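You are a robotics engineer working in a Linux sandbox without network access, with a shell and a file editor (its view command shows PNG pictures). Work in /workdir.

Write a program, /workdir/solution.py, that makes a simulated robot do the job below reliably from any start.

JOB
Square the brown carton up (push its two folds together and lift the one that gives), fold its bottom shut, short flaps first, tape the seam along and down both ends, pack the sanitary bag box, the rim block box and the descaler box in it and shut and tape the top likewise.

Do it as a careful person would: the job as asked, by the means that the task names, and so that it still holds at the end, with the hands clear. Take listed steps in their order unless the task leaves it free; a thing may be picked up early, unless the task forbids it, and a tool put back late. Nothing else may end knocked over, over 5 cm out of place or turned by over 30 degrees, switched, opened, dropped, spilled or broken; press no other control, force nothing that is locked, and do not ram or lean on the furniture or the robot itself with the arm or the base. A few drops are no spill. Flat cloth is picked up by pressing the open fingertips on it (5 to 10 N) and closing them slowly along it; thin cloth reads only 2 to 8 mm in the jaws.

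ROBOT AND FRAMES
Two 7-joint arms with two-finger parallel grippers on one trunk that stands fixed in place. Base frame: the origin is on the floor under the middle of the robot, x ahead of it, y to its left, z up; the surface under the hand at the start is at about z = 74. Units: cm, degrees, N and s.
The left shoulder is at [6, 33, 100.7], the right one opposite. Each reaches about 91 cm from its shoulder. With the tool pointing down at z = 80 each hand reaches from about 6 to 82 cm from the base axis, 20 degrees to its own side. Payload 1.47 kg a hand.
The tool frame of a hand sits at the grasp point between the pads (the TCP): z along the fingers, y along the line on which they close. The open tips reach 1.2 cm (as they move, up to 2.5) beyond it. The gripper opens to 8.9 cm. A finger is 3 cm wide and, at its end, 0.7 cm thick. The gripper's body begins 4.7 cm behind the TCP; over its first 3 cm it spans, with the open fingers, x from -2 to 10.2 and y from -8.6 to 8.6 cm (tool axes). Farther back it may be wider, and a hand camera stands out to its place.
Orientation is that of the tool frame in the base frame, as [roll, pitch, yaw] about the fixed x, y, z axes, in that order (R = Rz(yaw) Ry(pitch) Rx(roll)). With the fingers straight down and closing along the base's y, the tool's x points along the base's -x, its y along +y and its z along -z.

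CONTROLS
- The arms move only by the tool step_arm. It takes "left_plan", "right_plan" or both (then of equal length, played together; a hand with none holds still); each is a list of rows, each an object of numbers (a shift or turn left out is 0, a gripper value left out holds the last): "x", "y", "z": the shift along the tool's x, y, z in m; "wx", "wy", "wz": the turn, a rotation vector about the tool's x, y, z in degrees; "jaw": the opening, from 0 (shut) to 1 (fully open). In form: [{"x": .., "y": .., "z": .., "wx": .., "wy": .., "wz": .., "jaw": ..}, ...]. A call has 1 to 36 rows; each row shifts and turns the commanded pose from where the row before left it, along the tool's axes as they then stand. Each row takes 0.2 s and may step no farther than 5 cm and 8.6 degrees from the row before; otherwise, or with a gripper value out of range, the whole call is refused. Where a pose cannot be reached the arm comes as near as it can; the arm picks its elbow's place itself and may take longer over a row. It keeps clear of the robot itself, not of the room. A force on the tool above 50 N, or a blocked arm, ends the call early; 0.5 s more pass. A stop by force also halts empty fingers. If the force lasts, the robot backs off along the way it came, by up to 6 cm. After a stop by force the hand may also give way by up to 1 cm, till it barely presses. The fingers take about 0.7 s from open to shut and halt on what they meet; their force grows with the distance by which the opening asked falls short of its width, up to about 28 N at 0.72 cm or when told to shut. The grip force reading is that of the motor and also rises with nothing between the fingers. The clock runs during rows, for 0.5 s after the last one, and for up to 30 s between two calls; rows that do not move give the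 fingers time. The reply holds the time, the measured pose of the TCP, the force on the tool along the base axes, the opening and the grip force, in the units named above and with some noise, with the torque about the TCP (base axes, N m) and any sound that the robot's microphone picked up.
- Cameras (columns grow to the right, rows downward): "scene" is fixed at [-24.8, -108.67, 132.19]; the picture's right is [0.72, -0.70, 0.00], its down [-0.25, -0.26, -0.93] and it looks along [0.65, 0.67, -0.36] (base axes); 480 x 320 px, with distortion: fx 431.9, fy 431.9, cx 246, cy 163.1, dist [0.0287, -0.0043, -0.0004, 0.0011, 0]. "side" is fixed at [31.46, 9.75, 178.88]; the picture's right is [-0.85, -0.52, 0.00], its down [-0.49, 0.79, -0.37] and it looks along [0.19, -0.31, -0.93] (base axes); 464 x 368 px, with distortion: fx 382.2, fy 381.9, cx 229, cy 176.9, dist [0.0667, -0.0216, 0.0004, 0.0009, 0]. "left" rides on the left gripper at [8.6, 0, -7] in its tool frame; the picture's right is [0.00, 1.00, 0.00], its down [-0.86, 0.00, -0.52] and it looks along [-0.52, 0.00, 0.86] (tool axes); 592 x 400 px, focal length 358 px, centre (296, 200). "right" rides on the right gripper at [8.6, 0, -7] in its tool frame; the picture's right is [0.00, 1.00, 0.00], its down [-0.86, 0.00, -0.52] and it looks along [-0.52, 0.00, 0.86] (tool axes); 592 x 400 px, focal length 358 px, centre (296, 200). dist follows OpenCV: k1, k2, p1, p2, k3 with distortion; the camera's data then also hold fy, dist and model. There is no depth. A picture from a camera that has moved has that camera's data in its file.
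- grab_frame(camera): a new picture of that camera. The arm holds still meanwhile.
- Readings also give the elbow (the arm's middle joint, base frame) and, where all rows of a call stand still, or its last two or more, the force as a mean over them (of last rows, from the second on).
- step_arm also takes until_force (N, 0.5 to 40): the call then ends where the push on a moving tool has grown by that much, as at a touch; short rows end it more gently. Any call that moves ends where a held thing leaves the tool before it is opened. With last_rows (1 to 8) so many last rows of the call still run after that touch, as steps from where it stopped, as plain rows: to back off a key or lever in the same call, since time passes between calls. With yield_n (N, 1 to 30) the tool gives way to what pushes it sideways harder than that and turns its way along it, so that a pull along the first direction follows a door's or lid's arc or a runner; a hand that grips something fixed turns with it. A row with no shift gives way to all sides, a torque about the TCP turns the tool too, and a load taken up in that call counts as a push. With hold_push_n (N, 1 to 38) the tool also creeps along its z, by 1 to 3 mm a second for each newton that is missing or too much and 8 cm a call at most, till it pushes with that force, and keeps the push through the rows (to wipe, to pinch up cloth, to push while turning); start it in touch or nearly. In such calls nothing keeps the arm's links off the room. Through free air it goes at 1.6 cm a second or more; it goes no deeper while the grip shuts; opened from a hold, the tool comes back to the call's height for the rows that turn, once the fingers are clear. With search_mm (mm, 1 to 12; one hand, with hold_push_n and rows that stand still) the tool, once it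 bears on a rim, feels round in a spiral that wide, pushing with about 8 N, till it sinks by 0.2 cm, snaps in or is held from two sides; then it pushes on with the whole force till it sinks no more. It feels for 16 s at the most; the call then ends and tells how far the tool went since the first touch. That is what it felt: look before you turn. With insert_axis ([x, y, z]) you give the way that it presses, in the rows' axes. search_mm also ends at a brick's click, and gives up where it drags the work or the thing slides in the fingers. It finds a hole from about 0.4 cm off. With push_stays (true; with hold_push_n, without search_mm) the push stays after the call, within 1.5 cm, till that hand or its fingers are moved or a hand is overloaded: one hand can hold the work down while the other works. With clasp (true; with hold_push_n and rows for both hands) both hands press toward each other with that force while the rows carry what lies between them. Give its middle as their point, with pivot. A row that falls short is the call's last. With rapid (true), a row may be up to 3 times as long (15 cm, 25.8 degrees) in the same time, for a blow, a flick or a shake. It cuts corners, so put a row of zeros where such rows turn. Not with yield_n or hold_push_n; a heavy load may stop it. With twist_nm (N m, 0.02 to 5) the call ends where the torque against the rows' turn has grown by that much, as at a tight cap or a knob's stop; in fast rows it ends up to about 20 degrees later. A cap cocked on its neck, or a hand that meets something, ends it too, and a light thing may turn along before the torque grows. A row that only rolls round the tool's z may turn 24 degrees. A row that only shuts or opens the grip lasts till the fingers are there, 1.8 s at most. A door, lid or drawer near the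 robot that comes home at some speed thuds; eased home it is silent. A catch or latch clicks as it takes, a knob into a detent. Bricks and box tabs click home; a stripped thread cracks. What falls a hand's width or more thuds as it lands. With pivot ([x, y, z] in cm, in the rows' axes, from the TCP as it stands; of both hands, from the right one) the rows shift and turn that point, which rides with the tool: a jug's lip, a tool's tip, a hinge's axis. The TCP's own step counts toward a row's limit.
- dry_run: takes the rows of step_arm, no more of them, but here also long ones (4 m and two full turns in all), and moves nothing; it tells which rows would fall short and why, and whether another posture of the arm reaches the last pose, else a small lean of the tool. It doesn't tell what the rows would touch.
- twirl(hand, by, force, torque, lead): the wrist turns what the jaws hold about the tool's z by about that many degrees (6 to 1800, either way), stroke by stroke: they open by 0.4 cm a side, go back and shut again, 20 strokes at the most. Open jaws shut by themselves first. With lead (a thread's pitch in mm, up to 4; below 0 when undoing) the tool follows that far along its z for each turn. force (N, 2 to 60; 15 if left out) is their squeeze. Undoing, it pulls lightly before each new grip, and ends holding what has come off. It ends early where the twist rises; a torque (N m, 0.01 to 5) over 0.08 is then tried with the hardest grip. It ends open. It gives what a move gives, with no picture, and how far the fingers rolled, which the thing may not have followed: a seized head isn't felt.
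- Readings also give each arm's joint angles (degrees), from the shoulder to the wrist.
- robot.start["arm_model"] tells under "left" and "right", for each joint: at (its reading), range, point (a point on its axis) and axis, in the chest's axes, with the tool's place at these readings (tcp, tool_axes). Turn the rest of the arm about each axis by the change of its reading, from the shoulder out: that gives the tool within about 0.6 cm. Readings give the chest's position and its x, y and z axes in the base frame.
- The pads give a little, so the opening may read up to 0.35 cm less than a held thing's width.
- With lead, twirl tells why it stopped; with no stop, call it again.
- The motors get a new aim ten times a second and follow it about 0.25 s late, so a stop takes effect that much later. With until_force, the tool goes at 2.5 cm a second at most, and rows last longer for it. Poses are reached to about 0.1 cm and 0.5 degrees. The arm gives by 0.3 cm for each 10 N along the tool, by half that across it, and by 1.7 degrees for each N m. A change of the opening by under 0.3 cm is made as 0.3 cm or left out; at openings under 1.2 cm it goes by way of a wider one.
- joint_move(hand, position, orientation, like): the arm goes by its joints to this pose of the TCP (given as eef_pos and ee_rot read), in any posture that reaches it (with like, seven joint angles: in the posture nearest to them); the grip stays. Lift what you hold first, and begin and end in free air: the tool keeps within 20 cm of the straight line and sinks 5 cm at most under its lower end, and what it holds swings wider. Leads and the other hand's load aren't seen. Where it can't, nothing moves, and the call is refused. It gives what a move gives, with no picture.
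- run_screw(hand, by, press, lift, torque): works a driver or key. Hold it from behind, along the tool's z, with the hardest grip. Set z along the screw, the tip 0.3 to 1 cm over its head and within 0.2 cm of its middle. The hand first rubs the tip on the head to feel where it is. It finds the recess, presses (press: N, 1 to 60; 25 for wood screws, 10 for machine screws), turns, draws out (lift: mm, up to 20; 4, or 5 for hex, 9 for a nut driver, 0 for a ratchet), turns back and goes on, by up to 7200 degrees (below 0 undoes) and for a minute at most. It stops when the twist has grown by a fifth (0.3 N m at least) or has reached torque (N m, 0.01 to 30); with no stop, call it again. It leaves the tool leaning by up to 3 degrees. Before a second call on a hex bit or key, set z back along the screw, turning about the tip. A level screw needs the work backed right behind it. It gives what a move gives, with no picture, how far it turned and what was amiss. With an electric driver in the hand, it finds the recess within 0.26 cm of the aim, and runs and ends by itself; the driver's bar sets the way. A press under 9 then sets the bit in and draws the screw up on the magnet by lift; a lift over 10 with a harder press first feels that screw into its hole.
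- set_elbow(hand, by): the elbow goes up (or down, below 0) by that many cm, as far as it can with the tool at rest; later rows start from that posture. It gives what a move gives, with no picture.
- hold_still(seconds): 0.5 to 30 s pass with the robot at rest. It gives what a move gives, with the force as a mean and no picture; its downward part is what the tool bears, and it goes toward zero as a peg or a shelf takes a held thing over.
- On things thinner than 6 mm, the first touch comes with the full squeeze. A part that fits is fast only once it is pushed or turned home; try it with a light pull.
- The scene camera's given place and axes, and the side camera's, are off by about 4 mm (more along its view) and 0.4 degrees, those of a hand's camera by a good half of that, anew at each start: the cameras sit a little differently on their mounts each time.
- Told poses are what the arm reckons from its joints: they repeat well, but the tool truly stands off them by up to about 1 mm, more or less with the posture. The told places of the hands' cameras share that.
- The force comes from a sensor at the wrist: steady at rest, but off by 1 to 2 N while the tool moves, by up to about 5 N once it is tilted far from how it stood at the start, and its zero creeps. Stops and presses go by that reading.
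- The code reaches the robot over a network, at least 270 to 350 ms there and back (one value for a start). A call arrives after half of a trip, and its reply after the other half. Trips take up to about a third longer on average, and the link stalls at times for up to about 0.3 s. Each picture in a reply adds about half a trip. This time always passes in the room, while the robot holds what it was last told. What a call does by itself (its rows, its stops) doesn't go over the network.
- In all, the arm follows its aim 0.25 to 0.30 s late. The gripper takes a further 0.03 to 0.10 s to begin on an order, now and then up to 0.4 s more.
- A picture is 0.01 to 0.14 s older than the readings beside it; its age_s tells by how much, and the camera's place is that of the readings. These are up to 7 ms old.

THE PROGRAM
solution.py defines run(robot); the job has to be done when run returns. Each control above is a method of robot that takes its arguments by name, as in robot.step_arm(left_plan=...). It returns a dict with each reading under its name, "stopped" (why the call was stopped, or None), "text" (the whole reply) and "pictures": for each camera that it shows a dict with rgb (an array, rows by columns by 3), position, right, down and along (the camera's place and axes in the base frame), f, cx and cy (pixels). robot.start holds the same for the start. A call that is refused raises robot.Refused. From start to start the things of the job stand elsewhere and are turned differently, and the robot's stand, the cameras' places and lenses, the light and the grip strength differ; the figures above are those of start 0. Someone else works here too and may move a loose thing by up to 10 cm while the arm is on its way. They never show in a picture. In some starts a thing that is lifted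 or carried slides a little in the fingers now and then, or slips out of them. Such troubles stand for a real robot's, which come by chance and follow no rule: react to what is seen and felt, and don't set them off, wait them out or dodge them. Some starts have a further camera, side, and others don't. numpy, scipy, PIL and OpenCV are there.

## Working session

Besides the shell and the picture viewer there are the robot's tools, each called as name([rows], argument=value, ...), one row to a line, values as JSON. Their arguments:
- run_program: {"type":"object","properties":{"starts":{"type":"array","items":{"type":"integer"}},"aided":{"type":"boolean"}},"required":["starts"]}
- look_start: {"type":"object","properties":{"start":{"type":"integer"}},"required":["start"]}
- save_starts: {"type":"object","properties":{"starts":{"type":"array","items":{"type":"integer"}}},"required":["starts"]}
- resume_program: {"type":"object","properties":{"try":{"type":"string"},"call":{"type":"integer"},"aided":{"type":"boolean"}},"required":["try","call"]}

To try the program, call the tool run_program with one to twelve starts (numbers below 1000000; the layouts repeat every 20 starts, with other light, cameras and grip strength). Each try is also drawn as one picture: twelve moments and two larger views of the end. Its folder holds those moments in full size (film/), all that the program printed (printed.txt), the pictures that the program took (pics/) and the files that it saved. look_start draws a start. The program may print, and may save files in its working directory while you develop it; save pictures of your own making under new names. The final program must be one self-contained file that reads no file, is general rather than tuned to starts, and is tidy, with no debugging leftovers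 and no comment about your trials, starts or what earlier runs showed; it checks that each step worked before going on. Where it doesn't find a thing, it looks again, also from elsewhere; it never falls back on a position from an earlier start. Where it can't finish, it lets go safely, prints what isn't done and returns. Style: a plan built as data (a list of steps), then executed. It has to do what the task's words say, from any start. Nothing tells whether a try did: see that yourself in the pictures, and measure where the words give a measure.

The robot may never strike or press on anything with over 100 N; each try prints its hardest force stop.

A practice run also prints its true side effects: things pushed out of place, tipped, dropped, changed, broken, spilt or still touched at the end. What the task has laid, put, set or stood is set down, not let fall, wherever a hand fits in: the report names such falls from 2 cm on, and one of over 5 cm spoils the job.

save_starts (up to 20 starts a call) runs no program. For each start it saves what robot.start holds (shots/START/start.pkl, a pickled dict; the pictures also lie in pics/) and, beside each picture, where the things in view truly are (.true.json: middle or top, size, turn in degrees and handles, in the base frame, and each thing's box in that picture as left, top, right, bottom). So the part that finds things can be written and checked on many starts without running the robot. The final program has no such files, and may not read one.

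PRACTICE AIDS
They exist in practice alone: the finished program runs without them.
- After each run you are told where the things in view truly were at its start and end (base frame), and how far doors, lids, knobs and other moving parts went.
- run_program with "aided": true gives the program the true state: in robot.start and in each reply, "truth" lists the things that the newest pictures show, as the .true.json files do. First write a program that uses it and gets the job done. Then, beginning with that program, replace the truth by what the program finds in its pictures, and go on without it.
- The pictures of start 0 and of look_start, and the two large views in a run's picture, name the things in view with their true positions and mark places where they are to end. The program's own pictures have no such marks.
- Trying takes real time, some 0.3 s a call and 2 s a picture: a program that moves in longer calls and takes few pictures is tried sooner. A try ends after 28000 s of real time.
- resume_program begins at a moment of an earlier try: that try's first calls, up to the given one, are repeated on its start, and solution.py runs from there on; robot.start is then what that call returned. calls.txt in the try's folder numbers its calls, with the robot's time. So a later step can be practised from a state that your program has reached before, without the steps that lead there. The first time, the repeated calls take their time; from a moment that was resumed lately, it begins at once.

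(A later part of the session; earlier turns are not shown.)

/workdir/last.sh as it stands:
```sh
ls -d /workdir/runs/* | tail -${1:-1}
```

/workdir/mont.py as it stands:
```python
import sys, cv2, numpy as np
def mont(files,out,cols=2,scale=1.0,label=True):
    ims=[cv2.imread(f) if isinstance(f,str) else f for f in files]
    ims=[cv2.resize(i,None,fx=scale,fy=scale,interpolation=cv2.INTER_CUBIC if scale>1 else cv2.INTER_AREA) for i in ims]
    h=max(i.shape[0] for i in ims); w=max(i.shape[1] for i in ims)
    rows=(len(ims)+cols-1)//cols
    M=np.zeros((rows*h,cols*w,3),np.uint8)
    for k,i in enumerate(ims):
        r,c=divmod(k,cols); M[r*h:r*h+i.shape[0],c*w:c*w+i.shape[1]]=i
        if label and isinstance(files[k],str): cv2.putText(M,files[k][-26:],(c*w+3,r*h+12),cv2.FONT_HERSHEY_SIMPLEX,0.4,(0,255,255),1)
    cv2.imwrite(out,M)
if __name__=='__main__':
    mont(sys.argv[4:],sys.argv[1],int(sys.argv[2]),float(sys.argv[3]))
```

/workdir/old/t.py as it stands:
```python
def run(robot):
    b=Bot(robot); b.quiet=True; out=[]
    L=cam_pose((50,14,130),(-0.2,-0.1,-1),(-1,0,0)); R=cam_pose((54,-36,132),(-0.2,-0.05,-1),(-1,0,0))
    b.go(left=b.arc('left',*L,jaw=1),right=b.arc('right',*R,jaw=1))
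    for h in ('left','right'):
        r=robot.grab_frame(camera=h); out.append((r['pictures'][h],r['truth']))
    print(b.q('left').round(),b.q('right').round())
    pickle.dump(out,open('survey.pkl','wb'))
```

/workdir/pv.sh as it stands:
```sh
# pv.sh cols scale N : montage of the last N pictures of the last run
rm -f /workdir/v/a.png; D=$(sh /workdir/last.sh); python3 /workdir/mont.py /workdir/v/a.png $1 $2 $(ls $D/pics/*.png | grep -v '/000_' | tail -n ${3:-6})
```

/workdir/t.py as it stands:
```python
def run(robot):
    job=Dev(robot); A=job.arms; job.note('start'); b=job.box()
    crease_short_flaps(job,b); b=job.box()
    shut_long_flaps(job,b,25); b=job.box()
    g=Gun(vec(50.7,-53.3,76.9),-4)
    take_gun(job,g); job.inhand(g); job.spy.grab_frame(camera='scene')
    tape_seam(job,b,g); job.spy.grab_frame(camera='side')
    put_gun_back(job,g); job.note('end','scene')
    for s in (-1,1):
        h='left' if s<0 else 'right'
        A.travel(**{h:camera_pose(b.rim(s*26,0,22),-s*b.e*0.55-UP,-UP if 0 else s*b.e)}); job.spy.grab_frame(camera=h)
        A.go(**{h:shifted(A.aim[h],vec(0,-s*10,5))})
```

resume_program(try="046_start1", call=177, aided=true)

```text
start 1: the program ran to its end; ended at 565 s after 66 calls; force stops 0; side effects: none; picture: runs/048_start1/film.png
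truly, at the start (base frame, cm): brown carton middle [47.6, -11.6, 74.2], turned -108.0 degrees; sanitary bag box middle [58.8, 11.9, 75.4], turned 88.0 degrees; brown carton inside top [43.4, -10.2, 82.8], turned -108.0 degrees; rim block box middle [33.9, 16.1, 76.0], turned 83.0 degrees; descaler box middle [44.2, 9.6, 76.3], turned 77.0 degrees; brown carton left bottom flap middle [40.2, -5.4, 74.9], turned to 0.0 degrees (shut 90.0, open 0.0); brown carton back wall middle [42.4, -27.7, 75.2], turned to 178.0 degrees (shut 90.0, open 0.0); brown carton left wall middle [48.7, -8.2, 74.9], turned to 2.0 degrees (shut 90.0, open 0.0); brown carton back bottom flap middle [33.4, -24.8, 75.2], turned to 0.0 degrees (shut 90.0, open 0.0); brown carton back top flap middle [51.3, -30.6, 75.2], turned to 0.0 degrees (shut 90.0, open 0.0); brown carton front bottom flap middle [38.7, -8.7, 74.2], turned to 0.0 degrees (shut 90.0, open 0.0); brown carton left top flap middle [57.3, -11.0, 74.9], turned to 0.0 degrees (shut 90.0, open 0.0); brown carton front top flap middle [56.6, -14.5, 74.2], turned to 0.0 degrees (shut 90.0, open 0.0); red tape gun middle [50.7, -53.5, 76.9], turned -4.0 degrees
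truly, at the end (base frame, cm): brown carton middle [53.6, -24.1, 79.2], turned -120.0 degrees; brown carton left wall middle [52.1, -9.4, 79.2], turned to 88.3 degrees (shut 90.0, open 0.0); brown carton right wall middle [39.8, -30.5, 79.2], turned to 88.3 degrees (shut 90.0, open 0.0); brown carton left top flap middle [50.0, -13.2, 83.9], turned to 90.0 degrees (shut 90.0, open 0.0); red tape gun middle [51.0, -53.5, 76.9], turned -4.0 degrees; brown carton right top flap middle [41.9, -26.7, 83.9], turned to 90.0 degrees (shut 90.0, open 0.0); brown carton back top flap middle [42.1, -18.0, 84.3], turned to 90.3 degrees (shut 90.0, open 0.0); brown carton front top flap middle [49.8, -21.9, 84.3], turned to 90.2 degrees (shut 90.0, open 0.0); brown carton back wall middle [38.3, -15.8, 79.2], turned to 91.7 degrees (shut 90.0, open 0.0)
truly, parts that move: brown carton left bottom flap turns from 90 (shut) to 0 (open) degrees: 0 at the start, 0 to 89.9 on the way, 89.7 at the end; brown carton back wall turns from 90 (shut) to 0 (open) degrees: 178 at the start, 91.7 to 178 on the way, 91.7 at the end; brown carton left wall turns from 90 (shut) to 0 (open) degrees: 2 at the start, 2 to 88.3 on the way, 88.3 at the end; brown carton back bottom flap turns from 90 (shut) to 0 (open) degrees: 0 at the start, 0 to 90.1 on the way, 90 at the end; brown carton back top flap turns from 90 (shut) to 0 (open) degrees: 0 at the start, -25.1 to 90.3 on the way, 90.3 at the end; brown carton front bottom flap turns from 90 (shut) to 0 (open) degrees: 0 at the start, 0 to 90 on the way, 90 at the end; brown carton left top flap turns from 90 (shut) to 0 (open) degrees: 0 at the start, -0.1 to 116.5 on the way, 90 at the end; brown carton front top flap turns from 90 (shut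) to 0 (open) degrees: 0 at the start, -25.8 to 90.3 on the way, 90.2 at the end
b:89,89,90,90 t:90,90,90,87 
shut 471 L[-2  3 13] R[0 0 0] w0.0,0.0 C[ 46.  -20.1  79.2] e-119 az1.0 th88 b:89,89,90,90 t:90,90,90,87 
   q [ 47  65  46  87  49 -71 -56] [ 25 -75 -74 158 -79  38  12] elb [ 22  10 110] [-17 -49 110]
gripped 480 L[-2  3 13] R[0 1 0] w0.0,2.2 C[ 46.  -20.1  79.2] e-119 az1.0 th88 b:89,89,90,90 t:90,90,90,87 
lifted 485 L[-1  2 13] R[ 0  0 -4] w0.0,2.2 C[ 46.  -20.1  79.2] e-119 az1.0 th88 b:89,89,90,90 t:90,90,90,87 
in hand 46.3 [-5.2 -1.7  0.3] 2.2
   q [ 47  65  46  87  49 -71 -56] [113 -49 -89  88  -1 102  47] elb [ 22  10 110] [ 20 -51 120]
(-15.5, -6.4, 6) at [-15.7  -0.3  -6.7] F [ 0.   0.4 -4.6] L 15.8 box [0. 0. 0.] 0 90.0 90.3 
   q [ 48  66  46  86  49 -71 -56] [ 160  -60 -111   65  -12   98   67] elb [ 22  10 110] [ 32 -37 114]
(-11.8, -6.2, 6) at [-13.1  -0.3  -6.2] F [-7.6 -0.4 -0.7] L 15.8 box [0. 0. 0.] 0 90.0 90.3 rip
(-11.8, -3, 8) at [-13.   -0.4  -2.9] F [-7.1 -0.8  0.5] L 15.6 box [ 0. -0.  0.] 0 90.0 90.3 snap, rip
(-11.9, -0.4, 8) at [-13.   -0.3  -0.5] F [-6.3 -0.5 -0.6] L 15.7 box [ 0. -0.  0.] 0 90.0 90.3 rip
(-11, 0.9, 8) at [-12.   -0.3   1.4] F [-5.2 -0.3  9. ] L 15.5 box [ 0. -0.  0.] 0 90.0 90.3 rip
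(-6, 0.85, 8) at [-6.5 -0.3  1.4] F [-1.8 -0.4 13.3] L 15.4 box [ 0. -0.  0.] 0 90.0 90.3 rip
(-1, 0.85, 8) at [-1.5 -0.4  1.4] F [-1.9 -1.  13.7] L 15.5 box [ 0. -0.  0.] 0 90.0 90.3 rip, rip
moved 514 L[-4  6 16] R[1 1 9] w0.0,2.2 C[ 46.  -20.1  79.2] e-119 az1.0 th88 b:89,89,90,90 t:90,90,90,90 
(5, 0.75, 28) at [ 4.4 -0.4  1.2] F [-0.4 -1.  10.1] L 16.1 box [ 0. -0.  0.] 0 90.0 90.3 rip, rip, rip
(11.5, 0.65, 45) at [10.9 -0.3  1.2] F [-1.3 -0.7  7.6] L 16.5 box [ 0. -0.  0.] 0 90.0 90.3 rip, rip, rip
(12.3, -1.1, 60) at [13.2 -0.6 -1.8] F [ 8.2 -1.5  1. ] L 15.7 box [-0.3 -0.2  0. ] 1 90.0 90.3 rip
(12.1, -3.5, 60) at [13.  -0.5 -4.3] F [ 8.7 -1.3  0.8] L 15.9 box [-0.3 -0.2  0. ] 1 90.0 90.3 rip
(12.1, -6.2, 60) at [13.  -0.5 -6.8] F [ 8.7 -1.2  1.7] L 15.9 box [-0.3 -0.2  0. ] 1 90.0 90.3 snap, rip
(13.0, -6.2, 37) at [13.8 -0.4 -6.2] F [11.2 -0.4  6.2] L 16.1 box [-0.3 -0.2  0. ] 1 90.0 90.2 
(16, 4, 42) at [15.9 -0.4  4. ] F [-0.6 -0.6  0.4] L 15.8 box [-0.3 -0.2  0. ] 1 90.0 90.2 snap
   q [ 37  48  57 116  57 -80 -50] [ 40 -75 -74 149 -85  40  22] elb [ 22  15 118] [-12 -55 110]
down 549 L[ 0  0 -1] R[ 0  0 -2] w0.0,2.2 C[ 46.  -20.   79.2] e-119 az1.0 th88 b:89,89,90,90 t:90,90,90,90 
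end 554 L[ 0  0 -1] R[0 0 0] w0.0,4.5 C[ 46.  -20.   79.2] e-119 az1.0 th88 b:89,89,90,90 t:90,90,90,90
```

```bash
cd /workdir; head -18 runs/048_start1/printed.txt | cut -c1-130; sh pv.sh 2 1 4
```

```text
start 398 L[0 0 0] R[0 0 0] w5.0,0.0 C[ 46.  -20.1  79.2] e-120 az1.0 th88 b:89,89,90,90 t:0,0,-25,-23 
creased 408 L[-1 -1  4] R[1 2 3] w0.0,0.0 C[ 46.  -20.1  79.2] e-120 az1.0 th88 b:89,89,90,90 t:115,118,-25,-23 
let go 419 L[0 0 0] R[0 0 0] w0.0,0.0 C[ 46.  -20.1  79.2] e-120 az1.0 th88 b:89,89,90,90 t:69,70,-25,-23 
   q [  58   32  -55  115   88  112 -167] [ 85 -74 -85 149 -53  14 -27] elb [ 19  20 124] [  9 -61 109]
over 429 L[0 0 0] R[0 0 0] w5.3,0.0 C[ 46.  -20.1  79.2] e-120 az1.0 th88 b:89,89,90,90 t:69,70,-25,-23 
kept 432 L[ 1 -1  2] R[0 0 4] w0.4,0.0 C[ 46.  -20.1  79.2] e-119 az1.0 th88 b:89,89,90,90 t:103,99,-25,-25 
45 438 L[-1  0  3] R[1 1 4] w0.4,0.0 C[ 46.  -20.1  79.2] e-119 az1.0 th88 b:89,89,90,90 t:104,99,-25,44 
[-0.11, -0.09, -0.2]
off 442 L[-1  1  3] R[1 0 0] w0.4,0.0 C[ 46.  -20.1  79.2] e-119 az1.0 th88 b:89,89,90,90 t:84,88,-25,44 
60 443 L[0 1 4] R[1 0 0] w0.4,0.0 C[ 46.  -20.1  79.2] e-119 az1.0 th88 b:89,89,90,90 t:86,89,-25,59 
   q [ 42  63 -36  75  98 120 -76] [ 151  -44 -121   68  -25   96   54] elb [ 29  17 110] [ 28 -40 120]
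far 45 451 L[-1  2  3] R[ 4 -2  2] w0.4,0.0 C[ 46.  -20.1  79.2] e-119 az1.0 th88 b:89,89,90,90 t:88,88,43,59 
far 90 454 L[0 1 3] R[-6 -4 20] w0.4,0.0 C[ 46.  -20.1  79.2] e-119 az1.0 th88 b:89,89,90,90 t:90,90,90,59 
left off 458 L[ 0  1 -1] R[-5 -4 20] w2.7,0.0 C[ 46.  -20.1  79.2] e-119 az1.0 th88 b:89,89,90,90 t:90,90,90,33 
   q [ 37  44  61 107  64 -76 -61] [ 136  -36 -113  110  -23   67   64] elb [ 21  16 120] [ 23 -42 123]
near 85 467 L[-1  0  4] R[-5 -4 20] w0.0,0.0 C[ 46.  -20.1  79.2] e-119 az1.0 th88 b:89,89,90,90 t:90,90,90,83 
held 469 L[-1  3 12] R[-5 -4 19] w0.0,0.0 C[ 46.  -20.1  79.2] e-119 az1.0 th88 b:89,89,90,90 t:90,90,90,87 
shut 471 L[-2  3 13] R[0 0 0] w0.0,0.0 C[ 46.  -20.1  79.2] e-119 az1.0 th88 b:89,89,90,90 t:90,90,90,87 
```

View /workdir/v/a.png

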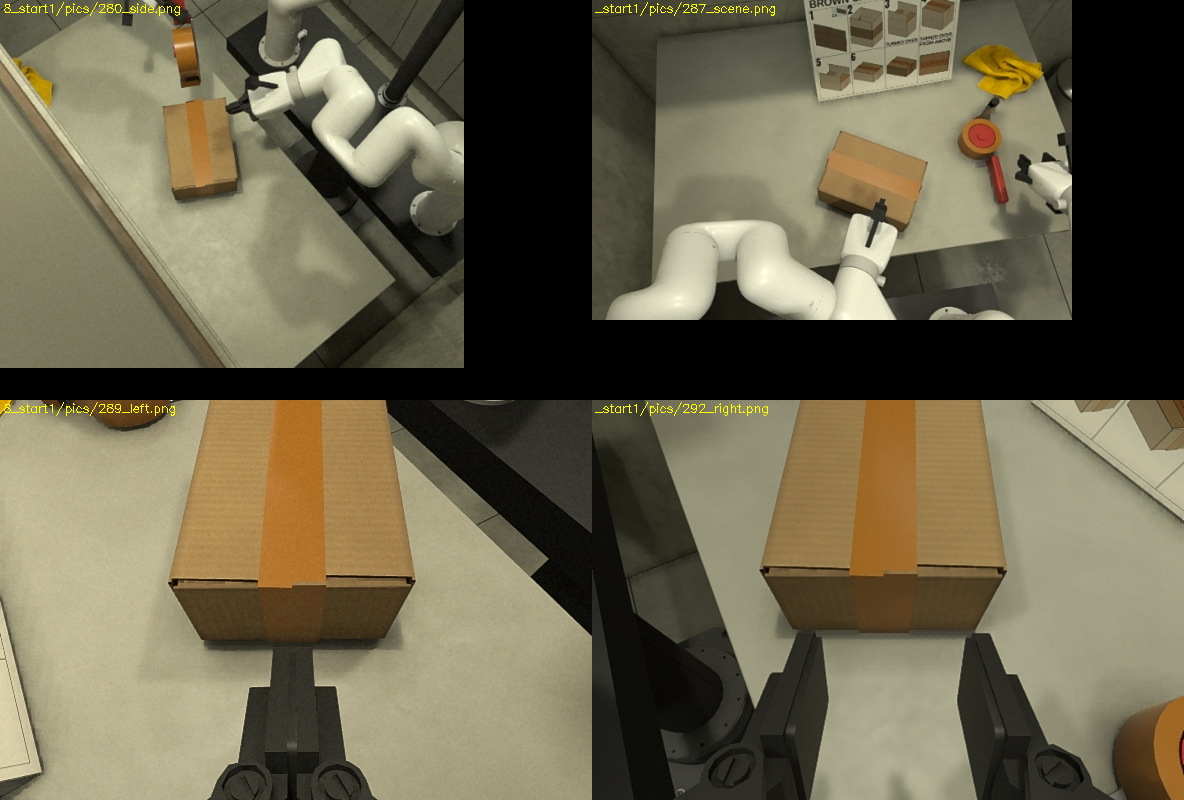

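```bash
cd /workdir && ls && cat mk.sh && wc -l core.py steps.py dev.py t.py && cat core.py
```

```text
__pycache__
bp.py
core.py
data
dev.py
hv.py
ikt.py
k1.py
k2.py
last.sh
lay.py
lib0.py
mk.sh
mont.py
old
pics
prim.py
pv.sh
runs
shots
solution.py
start0
steps.py
t.py
v
cd /workdir; cat core.py $(ls vis.py 2>/dev/null) steps.py dev.py t.py > solution.py; python3 -m py_compile solution.py; date
  293 core.py
  302 steps.py
   35 dev.py
   12 t.py
  642 total
import re

import cv2
import numpy as np
from scipy.spatial.transform import Rotation

HANDS = ('left', 'right')
UP = np.array([0.0, 0.0, 1.0])
TABLE = 74.0

# The carton, between the middles of its boards (cm).
LONG, SHORT, BOARD = 24.35, 17.35, 0.35
HALF_WALL, FLAP = 5.05, 8.55
SHORT_HINGE, SHORT_FLAP = 4.7, 8.5
REACH = HALF_WALL + FLAP


class Trouble(Exception):
    """A step did not come out as it should."""


# ---------------------------------------------------------------- geometry

def vec(*values):
    return np.array(values, float)


def unit(v):
    return np.asarray(v, float) / np.linalg.norm(v)


def cos_sin(degrees):
    return np.cos(np.radians(degrees)), np.sin(np.radians(degrees))


def heading(degrees):
    return vec(*cos_sin(degrees), 0)


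def bearing(v):
    return np.degrees(np.arctan2(v[1], v[0]))


def wrap(degrees, period=360):
    return (degrees + period / 2) % period - period / 2


def turn(axis, degrees):
    return cv2.Rodrigues(unit(axis) * np.radians(degrees))[0]


def axes(z, x):
    """Tool axes with the fingers along z and the camera toward x."""
    z = unit(z)
    x = unit(x - z * (x @ z))
    return np.column_stack([x, np.cross(z, x), z])


def at_height(point, height):
    return vec(point[0], point[1], TABLE + height)


def tip_length(jaw):
    return np.interp(jaw, [0, 0.5, 0.8, 1], [2.4, 2.35, 1.85, 1.2])


def finger_pose(tip, frame, jaw):
    """The pose that puts the fingertips' edge, on the side away from the camera, at tip."""
    return tip - frame @ vec(-1.5, 0, tip_length(jaw)), frame, jaw


def side_hand(tip, out, lean, roll=0, jaw=0.55):
    """Fingers down and leaning toward out, camera outward, swung about out by roll."""
    c, s = cos_sin(lean)
    return finger_pose(tip, turn(out, roll) @ axes(-UP * c - out * s, out), jaw)


def low_hand(tip, out, lean, jaw=0):
    """Fingers leaning toward out, camera on top."""
    c, s = cos_sin(lean)
    return finger_pose(tip, axes(-UP * c - out * s, -out), jaw)


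def camera_pose(place, along, down):
    """The tool pose that puts the hand's camera at place."""
    along = unit(along)
    down = unit(down - along * (down @ along))
    mount = np.column_stack([vec(0, 1, 0), vec(-0.856, 0, -0.517), vec(-0.517, 0, 0.856)])
    frame = Rotation.from_matrix(np.column_stack([np.cross(down, along), down, along]) @ mount.T).as_matrix()
    return place - frame @ vec(8.6, 0, -7), frame, None


def shifted(pose, by, jaw=None):
    return pose[0] + by, pose[1], jaw


# ---------------------------------------------------------------- the arms

class Chain:
    """One arm's joints, to foresee how a way turns them."""

    def __init__(self, model, chest, chest_axes):
        self.rest = vec(*model['at'])
        self.low, self.high = np.array(model['range'], float).T
        self.points = np.array(model['point']) @ chest_axes + chest
        self.axes = np.array([unit(a) for a in model['axis']]) @ chest_axes
        self.tcp = vec(*model['tcp']) @ chest_axes + chest
        self.frame = (np.array(model['tool_axes']) @ chest_axes).T

    def forward(self, q):
        R, t, points, directions = np.eye(3), np.zeros(3), [], []
        for point, axis, angle in zip(self.points, self.axes, q - self.rest):
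            points.append(R @ point + t)
            directions.append(R @ axis)
            step = turn(axis, angle)
            t, R = t + R @ (point - step @ point), R @ step
        return R @ self.tcp + t, R @ self.frame, np.array(points), np.array(directions)

    def follow(self, pose, q):
        """The joint angles near q that reach the pose, and what they miss it by."""
        for _ in range(40):
            p, R, points, directions = self.forward(q)
            error = np.r_[pose[0] - p, 20 * cv2.Rodrigues(pose[1] @ R.T)[0].ravel()]
            if np.linalg.norm(error) < 0.05:
                break
            J = np.vstack([np.cross(directions, p - points).T, 20 * directions.T])
            change = np.degrees(J.T @ np.linalg.solve(J @ J.T + 0.5 * np.eye(6), error))
            q = np.clip(q + change * min(1, 15 / np.abs(change).max()), self.low, self.high)
        return q, np.linalg.norm(error)


class Arms:
    """Moves the hands through poses (position, axes, jaw) given in the base frame."""

    def __init__(self, robot, model):
        self.robot = robot
        self.reply = robot.hold_still(seconds=0.5)
        chest, chest_axes = vec(*self.reply['chest position']), np.array(self.reply['chest axes'])
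        self.chains = {h: Chain(model[h], chest, chest_axes) for h in HANDS}
        self.aim = {h: self.pose(h) for h in HANDS}
        self.sounds = ''
        self.laden = set()

    def pose(self, hand):
        frame = Rotation.from_euler('xyz', self.reply[hand + '_ee_rot'], degrees=True).as_matrix()
        return vec(*self.reply[hand + '_eef_pos']), frame, None

    def joints(self, hand):
        return vec(*self.reply[hand + '_joint angles'])

    def force(self, hand):
        return vec(*self.reply[hand + '_contact_force'])

    def opening(self, hand):
        return self.reply[hand + '_gripper_width']

    def wait(self, seconds=0.5):
        self.reply = self.robot.hold_still(seconds=seconds)

    def grip(self, **jaws):
        self.reply = self.robot.step_arm(**{h + '_plan': [{'jaw': float(j)}] for h, j in jaws.items()})

    def track(self, ways, step, swing):
        """The hands' ways, cut into equally many poses that lie one row apart."""
        tracks = {h: [self.aim[h]] for h in ways}
        for i in range(max(map(len, ways.values()))):
            legs = {h: (tracks[h][-1], way[min(i, len(way) - 1)]) for h, way in ways.items()}
            turns = {h: Rotation.from_matrix(a[1].T @ b[1]).as_rotvec() for h, (a, b) in legs.items()}
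            need = max(max(np.linalg.norm(b[0] - a[0]) / step, np.degrees(np.linalg.norm(turns[h])) / swing)
                       for h, (a, b) in legs.items())
            count = max(1, int(np.ceil(need - 1e-6)))
            for h, (a, b) in legs.items():
                tracks[h] += [(a[0] + (b[0] - a[0]) * k, a[1] @ cv2.Rodrigues(turns[h] * k)[0], b[2])
                              for k in np.arange(1, count + 1) / count]
        return tracks

    @staticmethod
    def row(a, b):
        values = [*a[1].T @ (b[0] - a[0]) / 100, *Rotation.from_matrix(a[1].T @ b[1]).as_rotvec(degrees=True)]
        row = dict(zip(('x', 'y', 'z', 'wx', 'wy', 'wz'), map(float, values)))
        return row if b[2] is None else {**row, 'jaw': float(b[2])}

    def go(self, step=4.0, swing=8.0, touch=None, **ways):
        """Takes each named hand through its pose or poses. With touch, tells whether it met something."""
        ways = {h: [way] if isinstance(way, tuple) else list(way) for h, way in ways.items()}
        tracks = self.track(ways, step, swing)
        extra = {'until_force': touch} if touch else {}
        self.sounds = ''
        while len(next(iter(tracks.values()))) > 1:
            plans = {h + '_plan': [self.row(a, b) for a, b in zip(t, t[1:37])] for h, t in tracks.items()}
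            self.reply = self.robot.step_arm(**plans, **extra)
            self.sounds += ' '.join(line for line in self.reply['text'].split('\n') if line.startswith('heard'))
            stop = self.reply['stopped']
            if not stop:
                tracks = {h: t[36:] or t[-1:] for h, t in tracks.items()}
                continue
            idle = {h: [self.aim[h]] for h in HANDS if h not in ways}
            self.aim = {h: self.pose(h) for h in HANDS}
            if touch and 'as was asked' in stop:
                return True
            if 'left the tool' not in stop or any(h + ' hand' in stop for h in self.laden):
                raise Trouble('a move was stopped: ' + stop)
            done = int(re.search(r'row (\d+)', stop).group(1)) if 'row ' in stop else 36
            ways = {**idle, **{h: t[done:] or t[-1:] for h, t in tracks.items()}}
            tracks = self.track(ways, step, swing)
        self.settle({h: way[-1] for h, way in ways.items()})
        return False

    def settle(self, goals):
        """Checks that the hands came to their goals, but for what they give under load."""
        short = []
        for h, goal in goals.items():
            here, load = self.pose(h), np.linalg.norm(self.force(h))
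            miss = np.linalg.norm(here[0] - goal[0]) - 0.1 * load
            twist = np.degrees(Rotation.from_matrix(here[1].T @ goal[1]).magnitude()) - 0.5 * load
            self.aim[h] = here if miss > 0.4 or twist > 2 else goal
            if miss > 1.5 or twist > 6:
                short.append(f'the {h} hand fell short by {miss:.1f} cm and {twist:.0f} degrees')
        if short:
            raise Trouble(' and '.join(short))

    def sweep(self, hand, start, goal, q, count, wrist=None):
        """A straight way that rolls the hand in the sense which keeps its joints in range."""
        chain, R0, R1 = self.chains[hand], start[1], goal[1]
        axis = np.cross(R0[:, 2], R1[:, 2])
        tilt = np.degrees(np.arctan2(np.linalg.norm(axis), R0[:, 2] @ R1[:, 2]))
        axis = axis if tilt > 1e-3 else R0[:, 0]
        roll = bearing(((turn(axis, tilt) @ R0).T @ R1)[:, 0])
        options = []
        for r in (roll, roll - np.copysign(360, roll)):
            way, joints, cost = [], q, 0.05 * abs(r)
            for k in np.arange(1, count + 1) / count:
                way.append((start[0] + (goal[0] - start[0]) * k, turn(axis, tilt * k) @ R0 @ turn(UP, r * k), goal[2]))
                joints, miss = chain.follow(way[-1], joints)
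                cost += 10 * miss
            cost += np.maximum(0, 25 - np.minimum(joints - chain.low, chain.high - joints)).sum()
            options.append((cost + (0 if wrist is None else abs(joints[6] - wrist)), way))
        return min(options, key=lambda option: option[0])[1]

    def travel(self, swing=8.0, wrist=None, **goals):
        """Moves through free air to the goals."""
        ways = {}
        for h, goal in goals.items():
            way = self.sweep(h, self.aim[h], goal, self.joints(h), 12, wrist)
            ways[h] = way
        need = max(max(np.linalg.norm(w[1][0] - w[0][0]) / 4.5,
                       np.degrees(Rotation.from_matrix(w[0][1].T @ w[1][1]).magnitude()) / swing) for w in ways.values())
        count = max(2, int(np.ceil(12.3 * need)))
        self.go(step=5.0, swing=swing + 0.3,
                **{h: self.sweep(h, self.aim[h], goal, self.joints(h), count, wrist) for h, goal in goals.items()})


class Carton:
    """The carton's walls: their middle, the way e along the front wall, the way n from it
    to the back wall, and the angle between front and left wall."""

    def __init__(self, middle, e, n, angle=90.0):
        self.middle, self.e, self.n, self.angle = middle, e, n, angle
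        self.axis = np.cross(n, e)
        c, s = cos_sin(angle)
        self.side = c * e + s * n

    def point(self, along, across, height=0.0):
        """along and across run from -1 to 1 between the walls; height is toward the top, in cm."""
        return self.middle + along * LONG / 2 * self.e + across * SHORT / 2 * self.side + height * self.axis

    def rim(self, along, across, height):
        """A point over the upper end of the standing carton, in cm along e and toward the robot."""
        return self.middle + along * self.e + across * np.cross(self.e, UP) + (HALF_WALL + height) * UP


class Gun:
    """The tape gun in its own axes: from handle to roller, to its left, and up as it lies."""

    ROLLER, HUB = vec(14.15, -5.05, 0), vec(3.65, 0.8, 2.8)

    def __init__(self, middle, yaw):
        self.middle, self.yaw = middle, yaw
        c, s = cos_sin(44)
        self.grasp = vec(-5.2, -1.8, 0.3), axes(vec(s, 0, -c), vec(1, 0, 0))

    def lying(self, lift=0.0, back=0.0, jaw=None):
        """The hand's pose at the gun's place on the table."""
        lie = turn(UP, self.yaw)
        frame = lie @ self.grasp[1]
        return self.middle + lie @ self.grasp[0] + lift * UP - back * frame[:, 2], frame, jaw

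    def rolling(self, roller, way, tilt):
        """The hand's pose with the roller at that point and the handle tilted from upright along the way."""
        side = np.cross(UP, way)
        ahead = turn(side, tilt) @ -UP
        stand = np.column_stack([ahead, np.cross(side, ahead), side])
        return roller + stand @ (self.grasp[0] - self.ROLLER), stand @ self.grasp[1], None
```

```bash
cd /workdir && cat steps.py
```

```text
# ---------------------------------------------------------------- the steps

def both(ways):
    """Splits a list of (left pose, right pose) into the two hands' ways."""
    return {'left': [w[0] for w in ways], 'right': [w[1] for w in ways]}


def between(keys, count):
    """The keys, with so many even steps from each to the next."""
    keys = np.array(keys, float)
    return [a + (b - a) * k / count for a, b in zip(keys, keys[1:]) for k in range(1, count + 1)]


def drag_flat(job, flat, middle, yaw):
    """Slides the flat carton under both hands' fingertips."""
    def hands(x, y, yaw, height):
        e = heading(yaw)
        return [side_hand(vec(x, y, TABLE + height) + s * 11 * e, s * e, 0) for s in (-1, 1)]

    arms, start = job.arms, (*flat.middle[:2], bearing(flat.e))
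    end = (*middle[:2], start[2] + wrap(yaw - start[2]))
    arms.travel(**dict(zip(HANDS, hands(*start, 14))))
    arms.go(**both([hands(*start, 2.5)]))
    arms.go(step=0.5, **both([hands(*start, 0.55)]))
    job.note('pressed')
    arms.go(step=1.0, swing=3, **both([hands(*k, 0.55) for k in between([start, end], 6)]))
    job.note('dragged')
    arms.go(step=2.0, **both([hands(*end, 14)]))


def push_folds(job, flat):
    """Pushes the folds together, lifts the left one, and lets the opened carton down on its front wall."""
    arms, e = job.arms, flat.e
    apex = at_height(flat.middle, 0) + (LONG - SHORT) / 2 * e

    def hands(front, right, squeeze, lean, lift=0.0):
        (cf, sf), (cr, sr) = cos_sin(front), cos_sin(right)
        skin = BOARD * max(sf, sr) - squeeze
        low = 0.2 + lift
        return (side_hand(apex - (24 * cf + skin) * e + max(low, 24 * sf - 2.6) * UP, -e, lean),
                side_hand(apex + (17 * cr + skin) * e + max(0.2, 17 * sr - 2.6) * UP, e, lean))

    arms.travel(**dict(zip(HANDS, [shifted(p, 14 * UP, 0.55) for p in hands(0, 0, -1, 0)])))
    arms.go(**both([hands(0, 0, -1, 0)]))
    arms.go(step=0.5, **both([hands(0, 0, 0.5, 0)]))
    job.note('touch')
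    arms.go(step=0.4, **both([hands(0, 0, 0.6, 0, 2), hands(0, 0, 1.6, 0, 2)]))
    job.note('crack')
    keys = [(5, 0, 1.5, 0, 2), (12, 8, 1.3, 0, 2), (22, 22, 0.6, 3, 2), (35, 40, 0.3, 10, 2), (48, 60, 0.2, 16, 2)]
    for k in zip(keys, keys[1:]):
        arms.go(**both([hands(*k) for k in between(k, 6)])); job.note('open')
    arms.wait(3)
    keys = [keys[-1], (32, 58, 0.2, 14, 0), (16, 54, 0.2, 10, 0), (5, 50, 0, 5, 0), (0, 42, -0.5, 3, 0), (0, 25, -1, 3, 0)]
    for k in zip(keys, keys[1:]):
        arms.go(**both([hands(*k) for k in between(k, 6)])); job.note('lay')
    arms.go(**{h: shifted(arms.aim[h], 24 * UP) for h in HANDS})


def stand_up(job, box, middle, yaw):
    """Takes the lying carton by the upper flap that faces the robot and stands it on its far end."""
    arms, e = job.arms, box.e
    inward = np.cross(UP, e)
    c, s = cos_sin(40)

    def hand(pitch, point, e, jaw):
        ahead = turn(e, -pitch) @ np.cross(UP, e)
        return point, axes(c * ahead + s * e, e), jaw

    edge = box.point(0, 1) - REACH * inward - 3.5 * e
    grasp = hand(12, edge + 0.6 * inward, e, 0.7)
    arms.travel(left=shifted(grasp, 14 * UP - 7 * grasp[1][:, 2], 0.7))
    arms.go(left=shifted(grasp, -7 * grasp[1][:, 2]))
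    job.note('before', 'left')
    arms.go(step=1.5, left=grasp)
    arms.grip(left=0)
    job.note('pinched')
    away = grasp[0] - box.middle
    way = []
    for k in np.linspace(0, 1, 16)[1:]:
        swing = turn(UP, k * wrap(yaw - bearing(e))) @ turn(e, -90 * k)
        centre = at_height(box.middle + (middle - box.middle) * k,
                           np.interp(k, [0, 0.15, 0.5, 0.75, 1], [box.middle[2] - TABLE, 11, 15.5, 16.5, 15.5]))
        way.append(hand(12 + (90 + 15 - 12) * k, centre + swing @ away, swing @ e, 0))
    arms.go(step=2.5, swing=5, left=way[:7]); job.note('half')
    arms.go(step=2.5, swing=5, left=way[7:]); job.note('turned')
    arms.go(step=0.6, swing=4, left=hand(92, way[-1][0] - 1.7 * UP, heading(yaw), 0)); job.note('down')
    arms.grip(left=0.6)
    arms.go(left=shifted(arms.aim['left'], 6 * UP - 4 * arms.aim['left'][1][:, 2])); job.note('free')


def square_up(job, box, middle, yaw):
    """Holds the standing carton by its short flaps, works its creases past square and sets it down square."""
    def hands(x, y, yaw, angle, height, jaw=None):
        frame = axes(-UP, heading(yaw + angle))
        return [(vec(x, y, TABLE + height) + s * LONG / 2 * heading(yaw), frame, jaw) for s in (-1, 1)]

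    arms, start = job.arms, (*box.middle[:2], bearing(box.e), box.angle)
    end = (*middle[:2], start[2] + wrap(yaw - start[2]))
    arms.travel(**dict(zip(HANDS, hands(*start, 33, 0.6))))
    arms.go(step=2, **both([hands(*start, 25.4)]))
    arms.grip(left=0, right=0); job.note('pinch')
    keys = [(*start, 25.4), (*start, 26.4), (*end[:2], start[2], 90, 26.4), (*end[:2], start[2], 135, 26.4)]
    arms.go(swing=5, **both([hands(*k) for k in between(keys, 8)]))
    arms.wait(1); job.note('over')
    arms.go(swing=5, **both([hands(*k) for k in between([keys[-1], (*end, 90, 26.4)], 10)]))
    arms.go(step=0.5, **both([hands(*end, 90, 25.35)])); job.note('square')
    arms.grip(left=0.5, right=0.5)
    arms.go(**both([hands(*end, 90, 33)])); job.note('free')


def on_flap(hinge, out, angle, radius):
    """A point on a flap's outer face, when it is folded in by that angle."""
    c, s = cos_sin(angle)
    return hinge + radius * (c * UP - s * out) + 0.2 * (c * out + s * UP)


def fold_hand(hinge, out, angle, lean=15):
    """A shut hand, nearly upright, that holds a flap at that angle."""
    if angle <= 90 - lean:
        return side_hand(on_flap(hinge, out, angle, 7.3), out, lean, jaw=0)
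    pose = side_hand(on_flap(hinge, out, angle, 4.3), out, lean, jaw=0)
    return shifted(pose, -3 * pose[1][:, 0], 0)


def crease_short_flaps(job, box):
    """Folds both short flaps in past level, so that they stay nearly shut."""
    def hands(angle, lift=0.0):
        return [shifted(fold_hand(box.rim(s * LONG / 2, 0, -BOARD), s * box.e, angle), lift * UP, 0) for s in (-1, 1)]

    arms = job.arms
    arms.travel(**dict(zip(HANDS, hands(-20, 7))))
    arms.go(step=2, **both([hands(a) for a in np.linspace(-20, 122, 21)]))
    job.note('creased')
    arms.wait(6)
    arms.go(step=2, **both([hands(a) for a in np.linspace(122, 66, 9)] + [hands(60, 10)])); job.note('let go')


def shut_long_flaps(job, box, spread=0.0):
    """The right hand keeps both short flaps down till the left has turned the near long flap over them."""
    arms, e, near = job.arms, box.e, np.cross(box.e, UP)

    def keeper(height, back=0.0):
        return low_hand(box.rim(-5.3 + back, -2.8, height), e, 66)

    def pincher(angle, back=0.0, jaw=None):
        up = turn(e, -angle) @ UP
        frame = axes(e - 0.2 * up, up)
        return box.rim(-11.6, SHORT / 2, 0) + 6.8 * up - back * frame[:, 2], frame, jaw

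    def far_hand(angle, lift=0.0):
        return shifted(fold_hand(box.rim(-5, -SHORT / 2, 0), -near, angle), lift * UP, 0)

    def near_hand(angle, lift=0.0):
        return low_hand(on_flap(box.rim(6, SHORT / 2, 0), near, angle, 7.5) + lift * UP, near, 66)

    arms.travel(left=shifted(pincher(-spread, 6), 5 * UP, 0.6), right=keeper(14)); job.q()
    arms.go(step=2, left=[pincher(-spread, 5), pincher(-spread)], right=keeper(3.5)); job.note('over')
    arms.grip(left=0)
    arms.go(step=0.8, right=keeper(-1.8)); job.note('kept', 'side')
    arms.go(swing=5, left=[pincher(a) for a in np.linspace(-spread, 45, 10)]); job.note('45', 'side'); print(arms.reply['left_ft_torque'])
    arms.go(step=1.5, right=[keeper(2, 1), keeper(4, 4), keeper(8, 7), keeper(14, 9)]); job.note('off')
    arms.go(swing=5, left=[pincher(a) for a in (50, 55, 60)]); job.note('60')
    arms.travel(right=far_hand(-spread - 20, 8)); job.q()
    arms.go(step=2, right=[far_hand(a) for a in np.linspace(-spread - 20, 45, 10)]); job.note('far 45')
    arms.go(step=1.5, right=[far_hand(a) for a in np.linspace(45, 90, 7)] + [far_hand(90, -0.8)]); job.note('far 90', 'side')
    arms.grip(left=0.3)
    arms.go(step=2, left=[pincher(55, 4), shifted(pincher(50, 7), 8 * UP)]); job.note('left off')
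    arms.travel(left=near_hand(10, 6)); job.q()
    arms.go(step=1.5, left=[near_hand(a) for a in np.linspace(10, 85, 10)]); job.note('near 85')
    arms.go(step=0.8, left=[seam_hand(box, *k) for k in ((8, 0.2, 0.6), (8, -0.7, 0.6), (8, -0.7, -0.8))]); job.note('held')
    arms.go(step=2, right=far_hand(90, 12)); job.note('shut', 'side')


def seam_hand(box, along, across, height):
    """The left hand, reaching in low from the robot's side to press on the shut flaps."""
    return low_hand(box.rim(along, across, height), np.cross(box.e, UP), 66)


def take_gun(job, gun):
    arms = job.arms
    arms.travel(right=gun.lying(12, 8, 0.55), wrist=-40); job.q()
    arms.go(step=2, right=[gun.lying(1, 7), gun.lying()])
    arms.grip(right=0); job.note('gripped')
    arms.laden.add('right')
    arms.go(step=1.5, right=gun.lying(5))
    arms.go(step=3, right=gun.lying(24)); job.note('lifted', 'right')


def tape_seam(job, box, gun):
    """Rolls the tape up the far end, along the seam and down the near end, and cuts it there."""
    arms = job.arms

    def roll(*keys, step=0.7):
        arms.go(step=step, swing=4, right=[gun.rolling(box.rim(s, 0, z), box.e, tilt) for s, z, tilt in keys])
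        job.roller(box, gun, keys[-1])

    arms.go(step=3, swing=5, right=gun.rolling(box.rim(-2, -4, 6), box.e, 25)); job.q()
    arms.go(step=0.5, left=seam_hand(box, 8, -0.5, -1.1))
    roll((-16, 5, 12), (-15.5, -6.4, 6), step=2.5); job.q(); job.f0 = arms.force('right')
    roll((-13.6, -6.4, 6), (-11.8, -6.2, 6))
    roll((-11.8, -3, 8))
    roll((-11.9, -0.4, 8))
    roll((-12.9, 0.85, 8), (-12.5, 1.65, 8), (-11.5, 1.65, 8), (-11, 0.9, 8))
    roll((-6, 0.85, 8))
    roll((-1, 0.85, 8))
    arms.go(step=1.2, left=[seam_hand(box, *k) for k in ((8, -0.5, 1.6), (4, 5.5, 1.6), (4, 5.5, -0.9))]); job.note('moved')
    roll((5, 0.75, 28))
    roll((11.5, 0.65, 45))
    roll((13.2, 0.7, 52), (14.2, 0.4, 58), (14, -0.8, 60), (12.3, -1.1, 60))
    roll((12.1, -3.5, 60))
    roll((12.1, -6.2, 60))
    roll((12.2, -6.2, 50), (12.5, -6.2, 42), (13.0, -6.2, 37))
    roll((16, -5.5, 40), (16, 4, 42), step=1.5)
    arms.go(step=2, left=seam_hand(box, 4, 9, 7))


def put_gun_back(job, gun):
    arms = job.arms
    arms.go(step=3, swing=5, right=gun.lying(20)); job.q()
    arms.go(step=3, right=gun.lying(3))
    arms.go(step=0.5, right=gun.lying()); job.note('down')
    arms.laden.discard('right')
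    arms.grip(right=0.5)
    arms.go(step=2, right=[gun.lying(1, 7), gun.lying(14, 9)])


def turn_over(job, box, middle, yaw):
    """Clasps the carton by its end walls and rolls it over, rocking on the fingertips as it goes."""
    def hands(x, y, height, yaw, spin, lean, gap):
        e, (c, s) = heading(yaw), cos_sin(lean)
        up = turn(e, spin) @ UP
        poses = []
        for out in (-e, e):
            frame = axes(-c * up - s * out, c * out - s * up)
            touch = vec(x, y, TABLE + height) + (LONG / 2 + BOARD / 2 + gap) * out + (0.5 if lean <= 90 else -2.5) * up
            poses.append((touch - frame @ vec(-1.5 if lean <= 90 else 1.5, 0, tip_length(0.8)), frame, 0.8))
        return poses

    def clearing(spin):
        c, s = cos_sin(spin)
        return (REACH * c if c > 0 else -(HALF_WALL + 0.3) * c) + (SHORT / 2 + 0.2) * s

    arms, squeeze = job.arms, -0.7
    x, y, start = *box.middle[:2], bearing(box.e)
    level, end = start + wrap(260 - start), start + wrap(yaw - start)
    arms.travel(**dict(zip(HANDS, hands(x, y, REACH + 12, start, 0, 35, 4)))); job.q()
    arms.go(step=3, **both([hands(x, y, REACH, start, 0, 35, 3), hands(x, y, REACH, start, 0, 35, 0.8)]))
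    arms.go(step=0.4, **both([hands(x, y, REACH, start, 0, 35, squeeze)])); job.note('clasped')
    keys = [(x, y, REACH, start, 0, 35, squeeze), (x, y, REACH + 1.5, start, 0, 35, squeeze), (*middle[:2], REACH + 1.5, level, 0, 50, squeeze)]
    arms.go(step=1.5, swing=5, **both([hands(*k) for k in between(keys, 5)])); job.note('lifted'); job.q()
    for part in np.split(np.linspace(5, 180, 36), 4):
        arms.go(step=2, swing=6, **both([hands(*middle[:2], clearing(a) + 1.5, level, a, 50 + a * 68 / 180, squeeze) for a in part])); job.note('spin'); job.q()
    rest = clearing(180)
    keys = [(*middle[:2], rest + 1.5, level, 180, 118, squeeze), (*middle[:2], rest + 1.5, end, 180, 118, squeeze)]
    arms.go(step=2, swing=4, **both([hands(*k) for k in between(keys, 5)])); job.q()
    arms.go(step=0.4, **both([hands(*middle[:2], rest - 0.2, end, 180, 118, gap) for gap in (squeeze, 0.6)])); job.note('down')
    arms.go(step=3, **both([hands(*middle[:2], rest + lift, end, 180, 118, 3) for lift in (1, 18)])); job.note('free', 'scene')


def spread_long_flaps(job, box):
    """Bends the long flaps outward, to make room for the hand."""
    def hands(angle, lift=0.0):
        (c, s), poses = cos_sin(angle), []
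        for out in (np.cross(box.e, UP), np.cross(UP, box.e)):
            inner = box.rim(0, 0, lift) + SHORT / 2 * out + 6.5 * (c * UP + s * out) + 0.3 * (s * UP - c * out)
            pose = side_hand(inner, out, 12, jaw=0)
            poses.append(shifted(pose, -3 * pose[1][:, 0], 0))
        return poses

    arms = job.arms
    arms.travel(**dict(zip(HANDS, hands(-12, 8)))); job.q()
    arms.go(step=1.5, **both([hands(a) for a in np.linspace(-12, 52, 9)])); job.note('spread')
    arms.wait(2)
    arms.go(step=2, **both([hands(a) for a in (40, 25, 10)] + [hands(10, 10)])); job.note('rest', 'scene')


def pack(job, box, good, place, yaw, size, depth, entry, final):
    """Takes a small box by its width and sets it down crosswise in the carton."""
    arms, (length, width, height) = job.arms, size
    lift = height - depth + tip_length(width / 8.9)
    way = heading(min((wrap(yaw), wrap(yaw + 180)), key=lambda a: abs(a + 30)))
    grasp = at_height(place - 1.4 * way, lift), axes(-UP, way), None
    arms.travel(left=shifted(grasp, (26 - lift) * UP, (width + 2.2) / 8.9)); job.q()
    arms.go(left=shifted(grasp, 4 * UP))
    arms.go(step=1.5, left=grasp)
    arms.grip(left=(width - 0.3) / 8.9); job.note('gripped'); print(arms.reply['left_grasp_force'], arms.opening('left'))
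    arms.laden.add('left')
    arms.go(step=3, left=shifted(grasp, (26 - lift) * UP)); job.note('lifted'); print(arms.reply['left_grasp_force'], arms.opening('left'))

    def inside(along, height):
        return at_height(box.rim(along, 2.7, 0), height), axes(-UP, np.cross(UP, box.e)), None

    rest = lift + 2 * BOARD
    arms.travel(left=inside(entry, 26)); job.q()
    arms.go(step=2.5, left=inside(entry, 12)); job.note('entered', 'left')
    arms.go(step=1, left=inside(entry, rest + 0.3)); job.note('low')
    arms.go(step=1, left=[inside(final, rest + 0.3), inside(final, rest - 0.05)]); job.note('down')
    arms.laden.discard('left')
    arms.grip(left=(width + 0.5) / 8.9); job.note('open')
    arms.go(step=2.5, left=inside(final, 26)); job.note('out', 'left')
```

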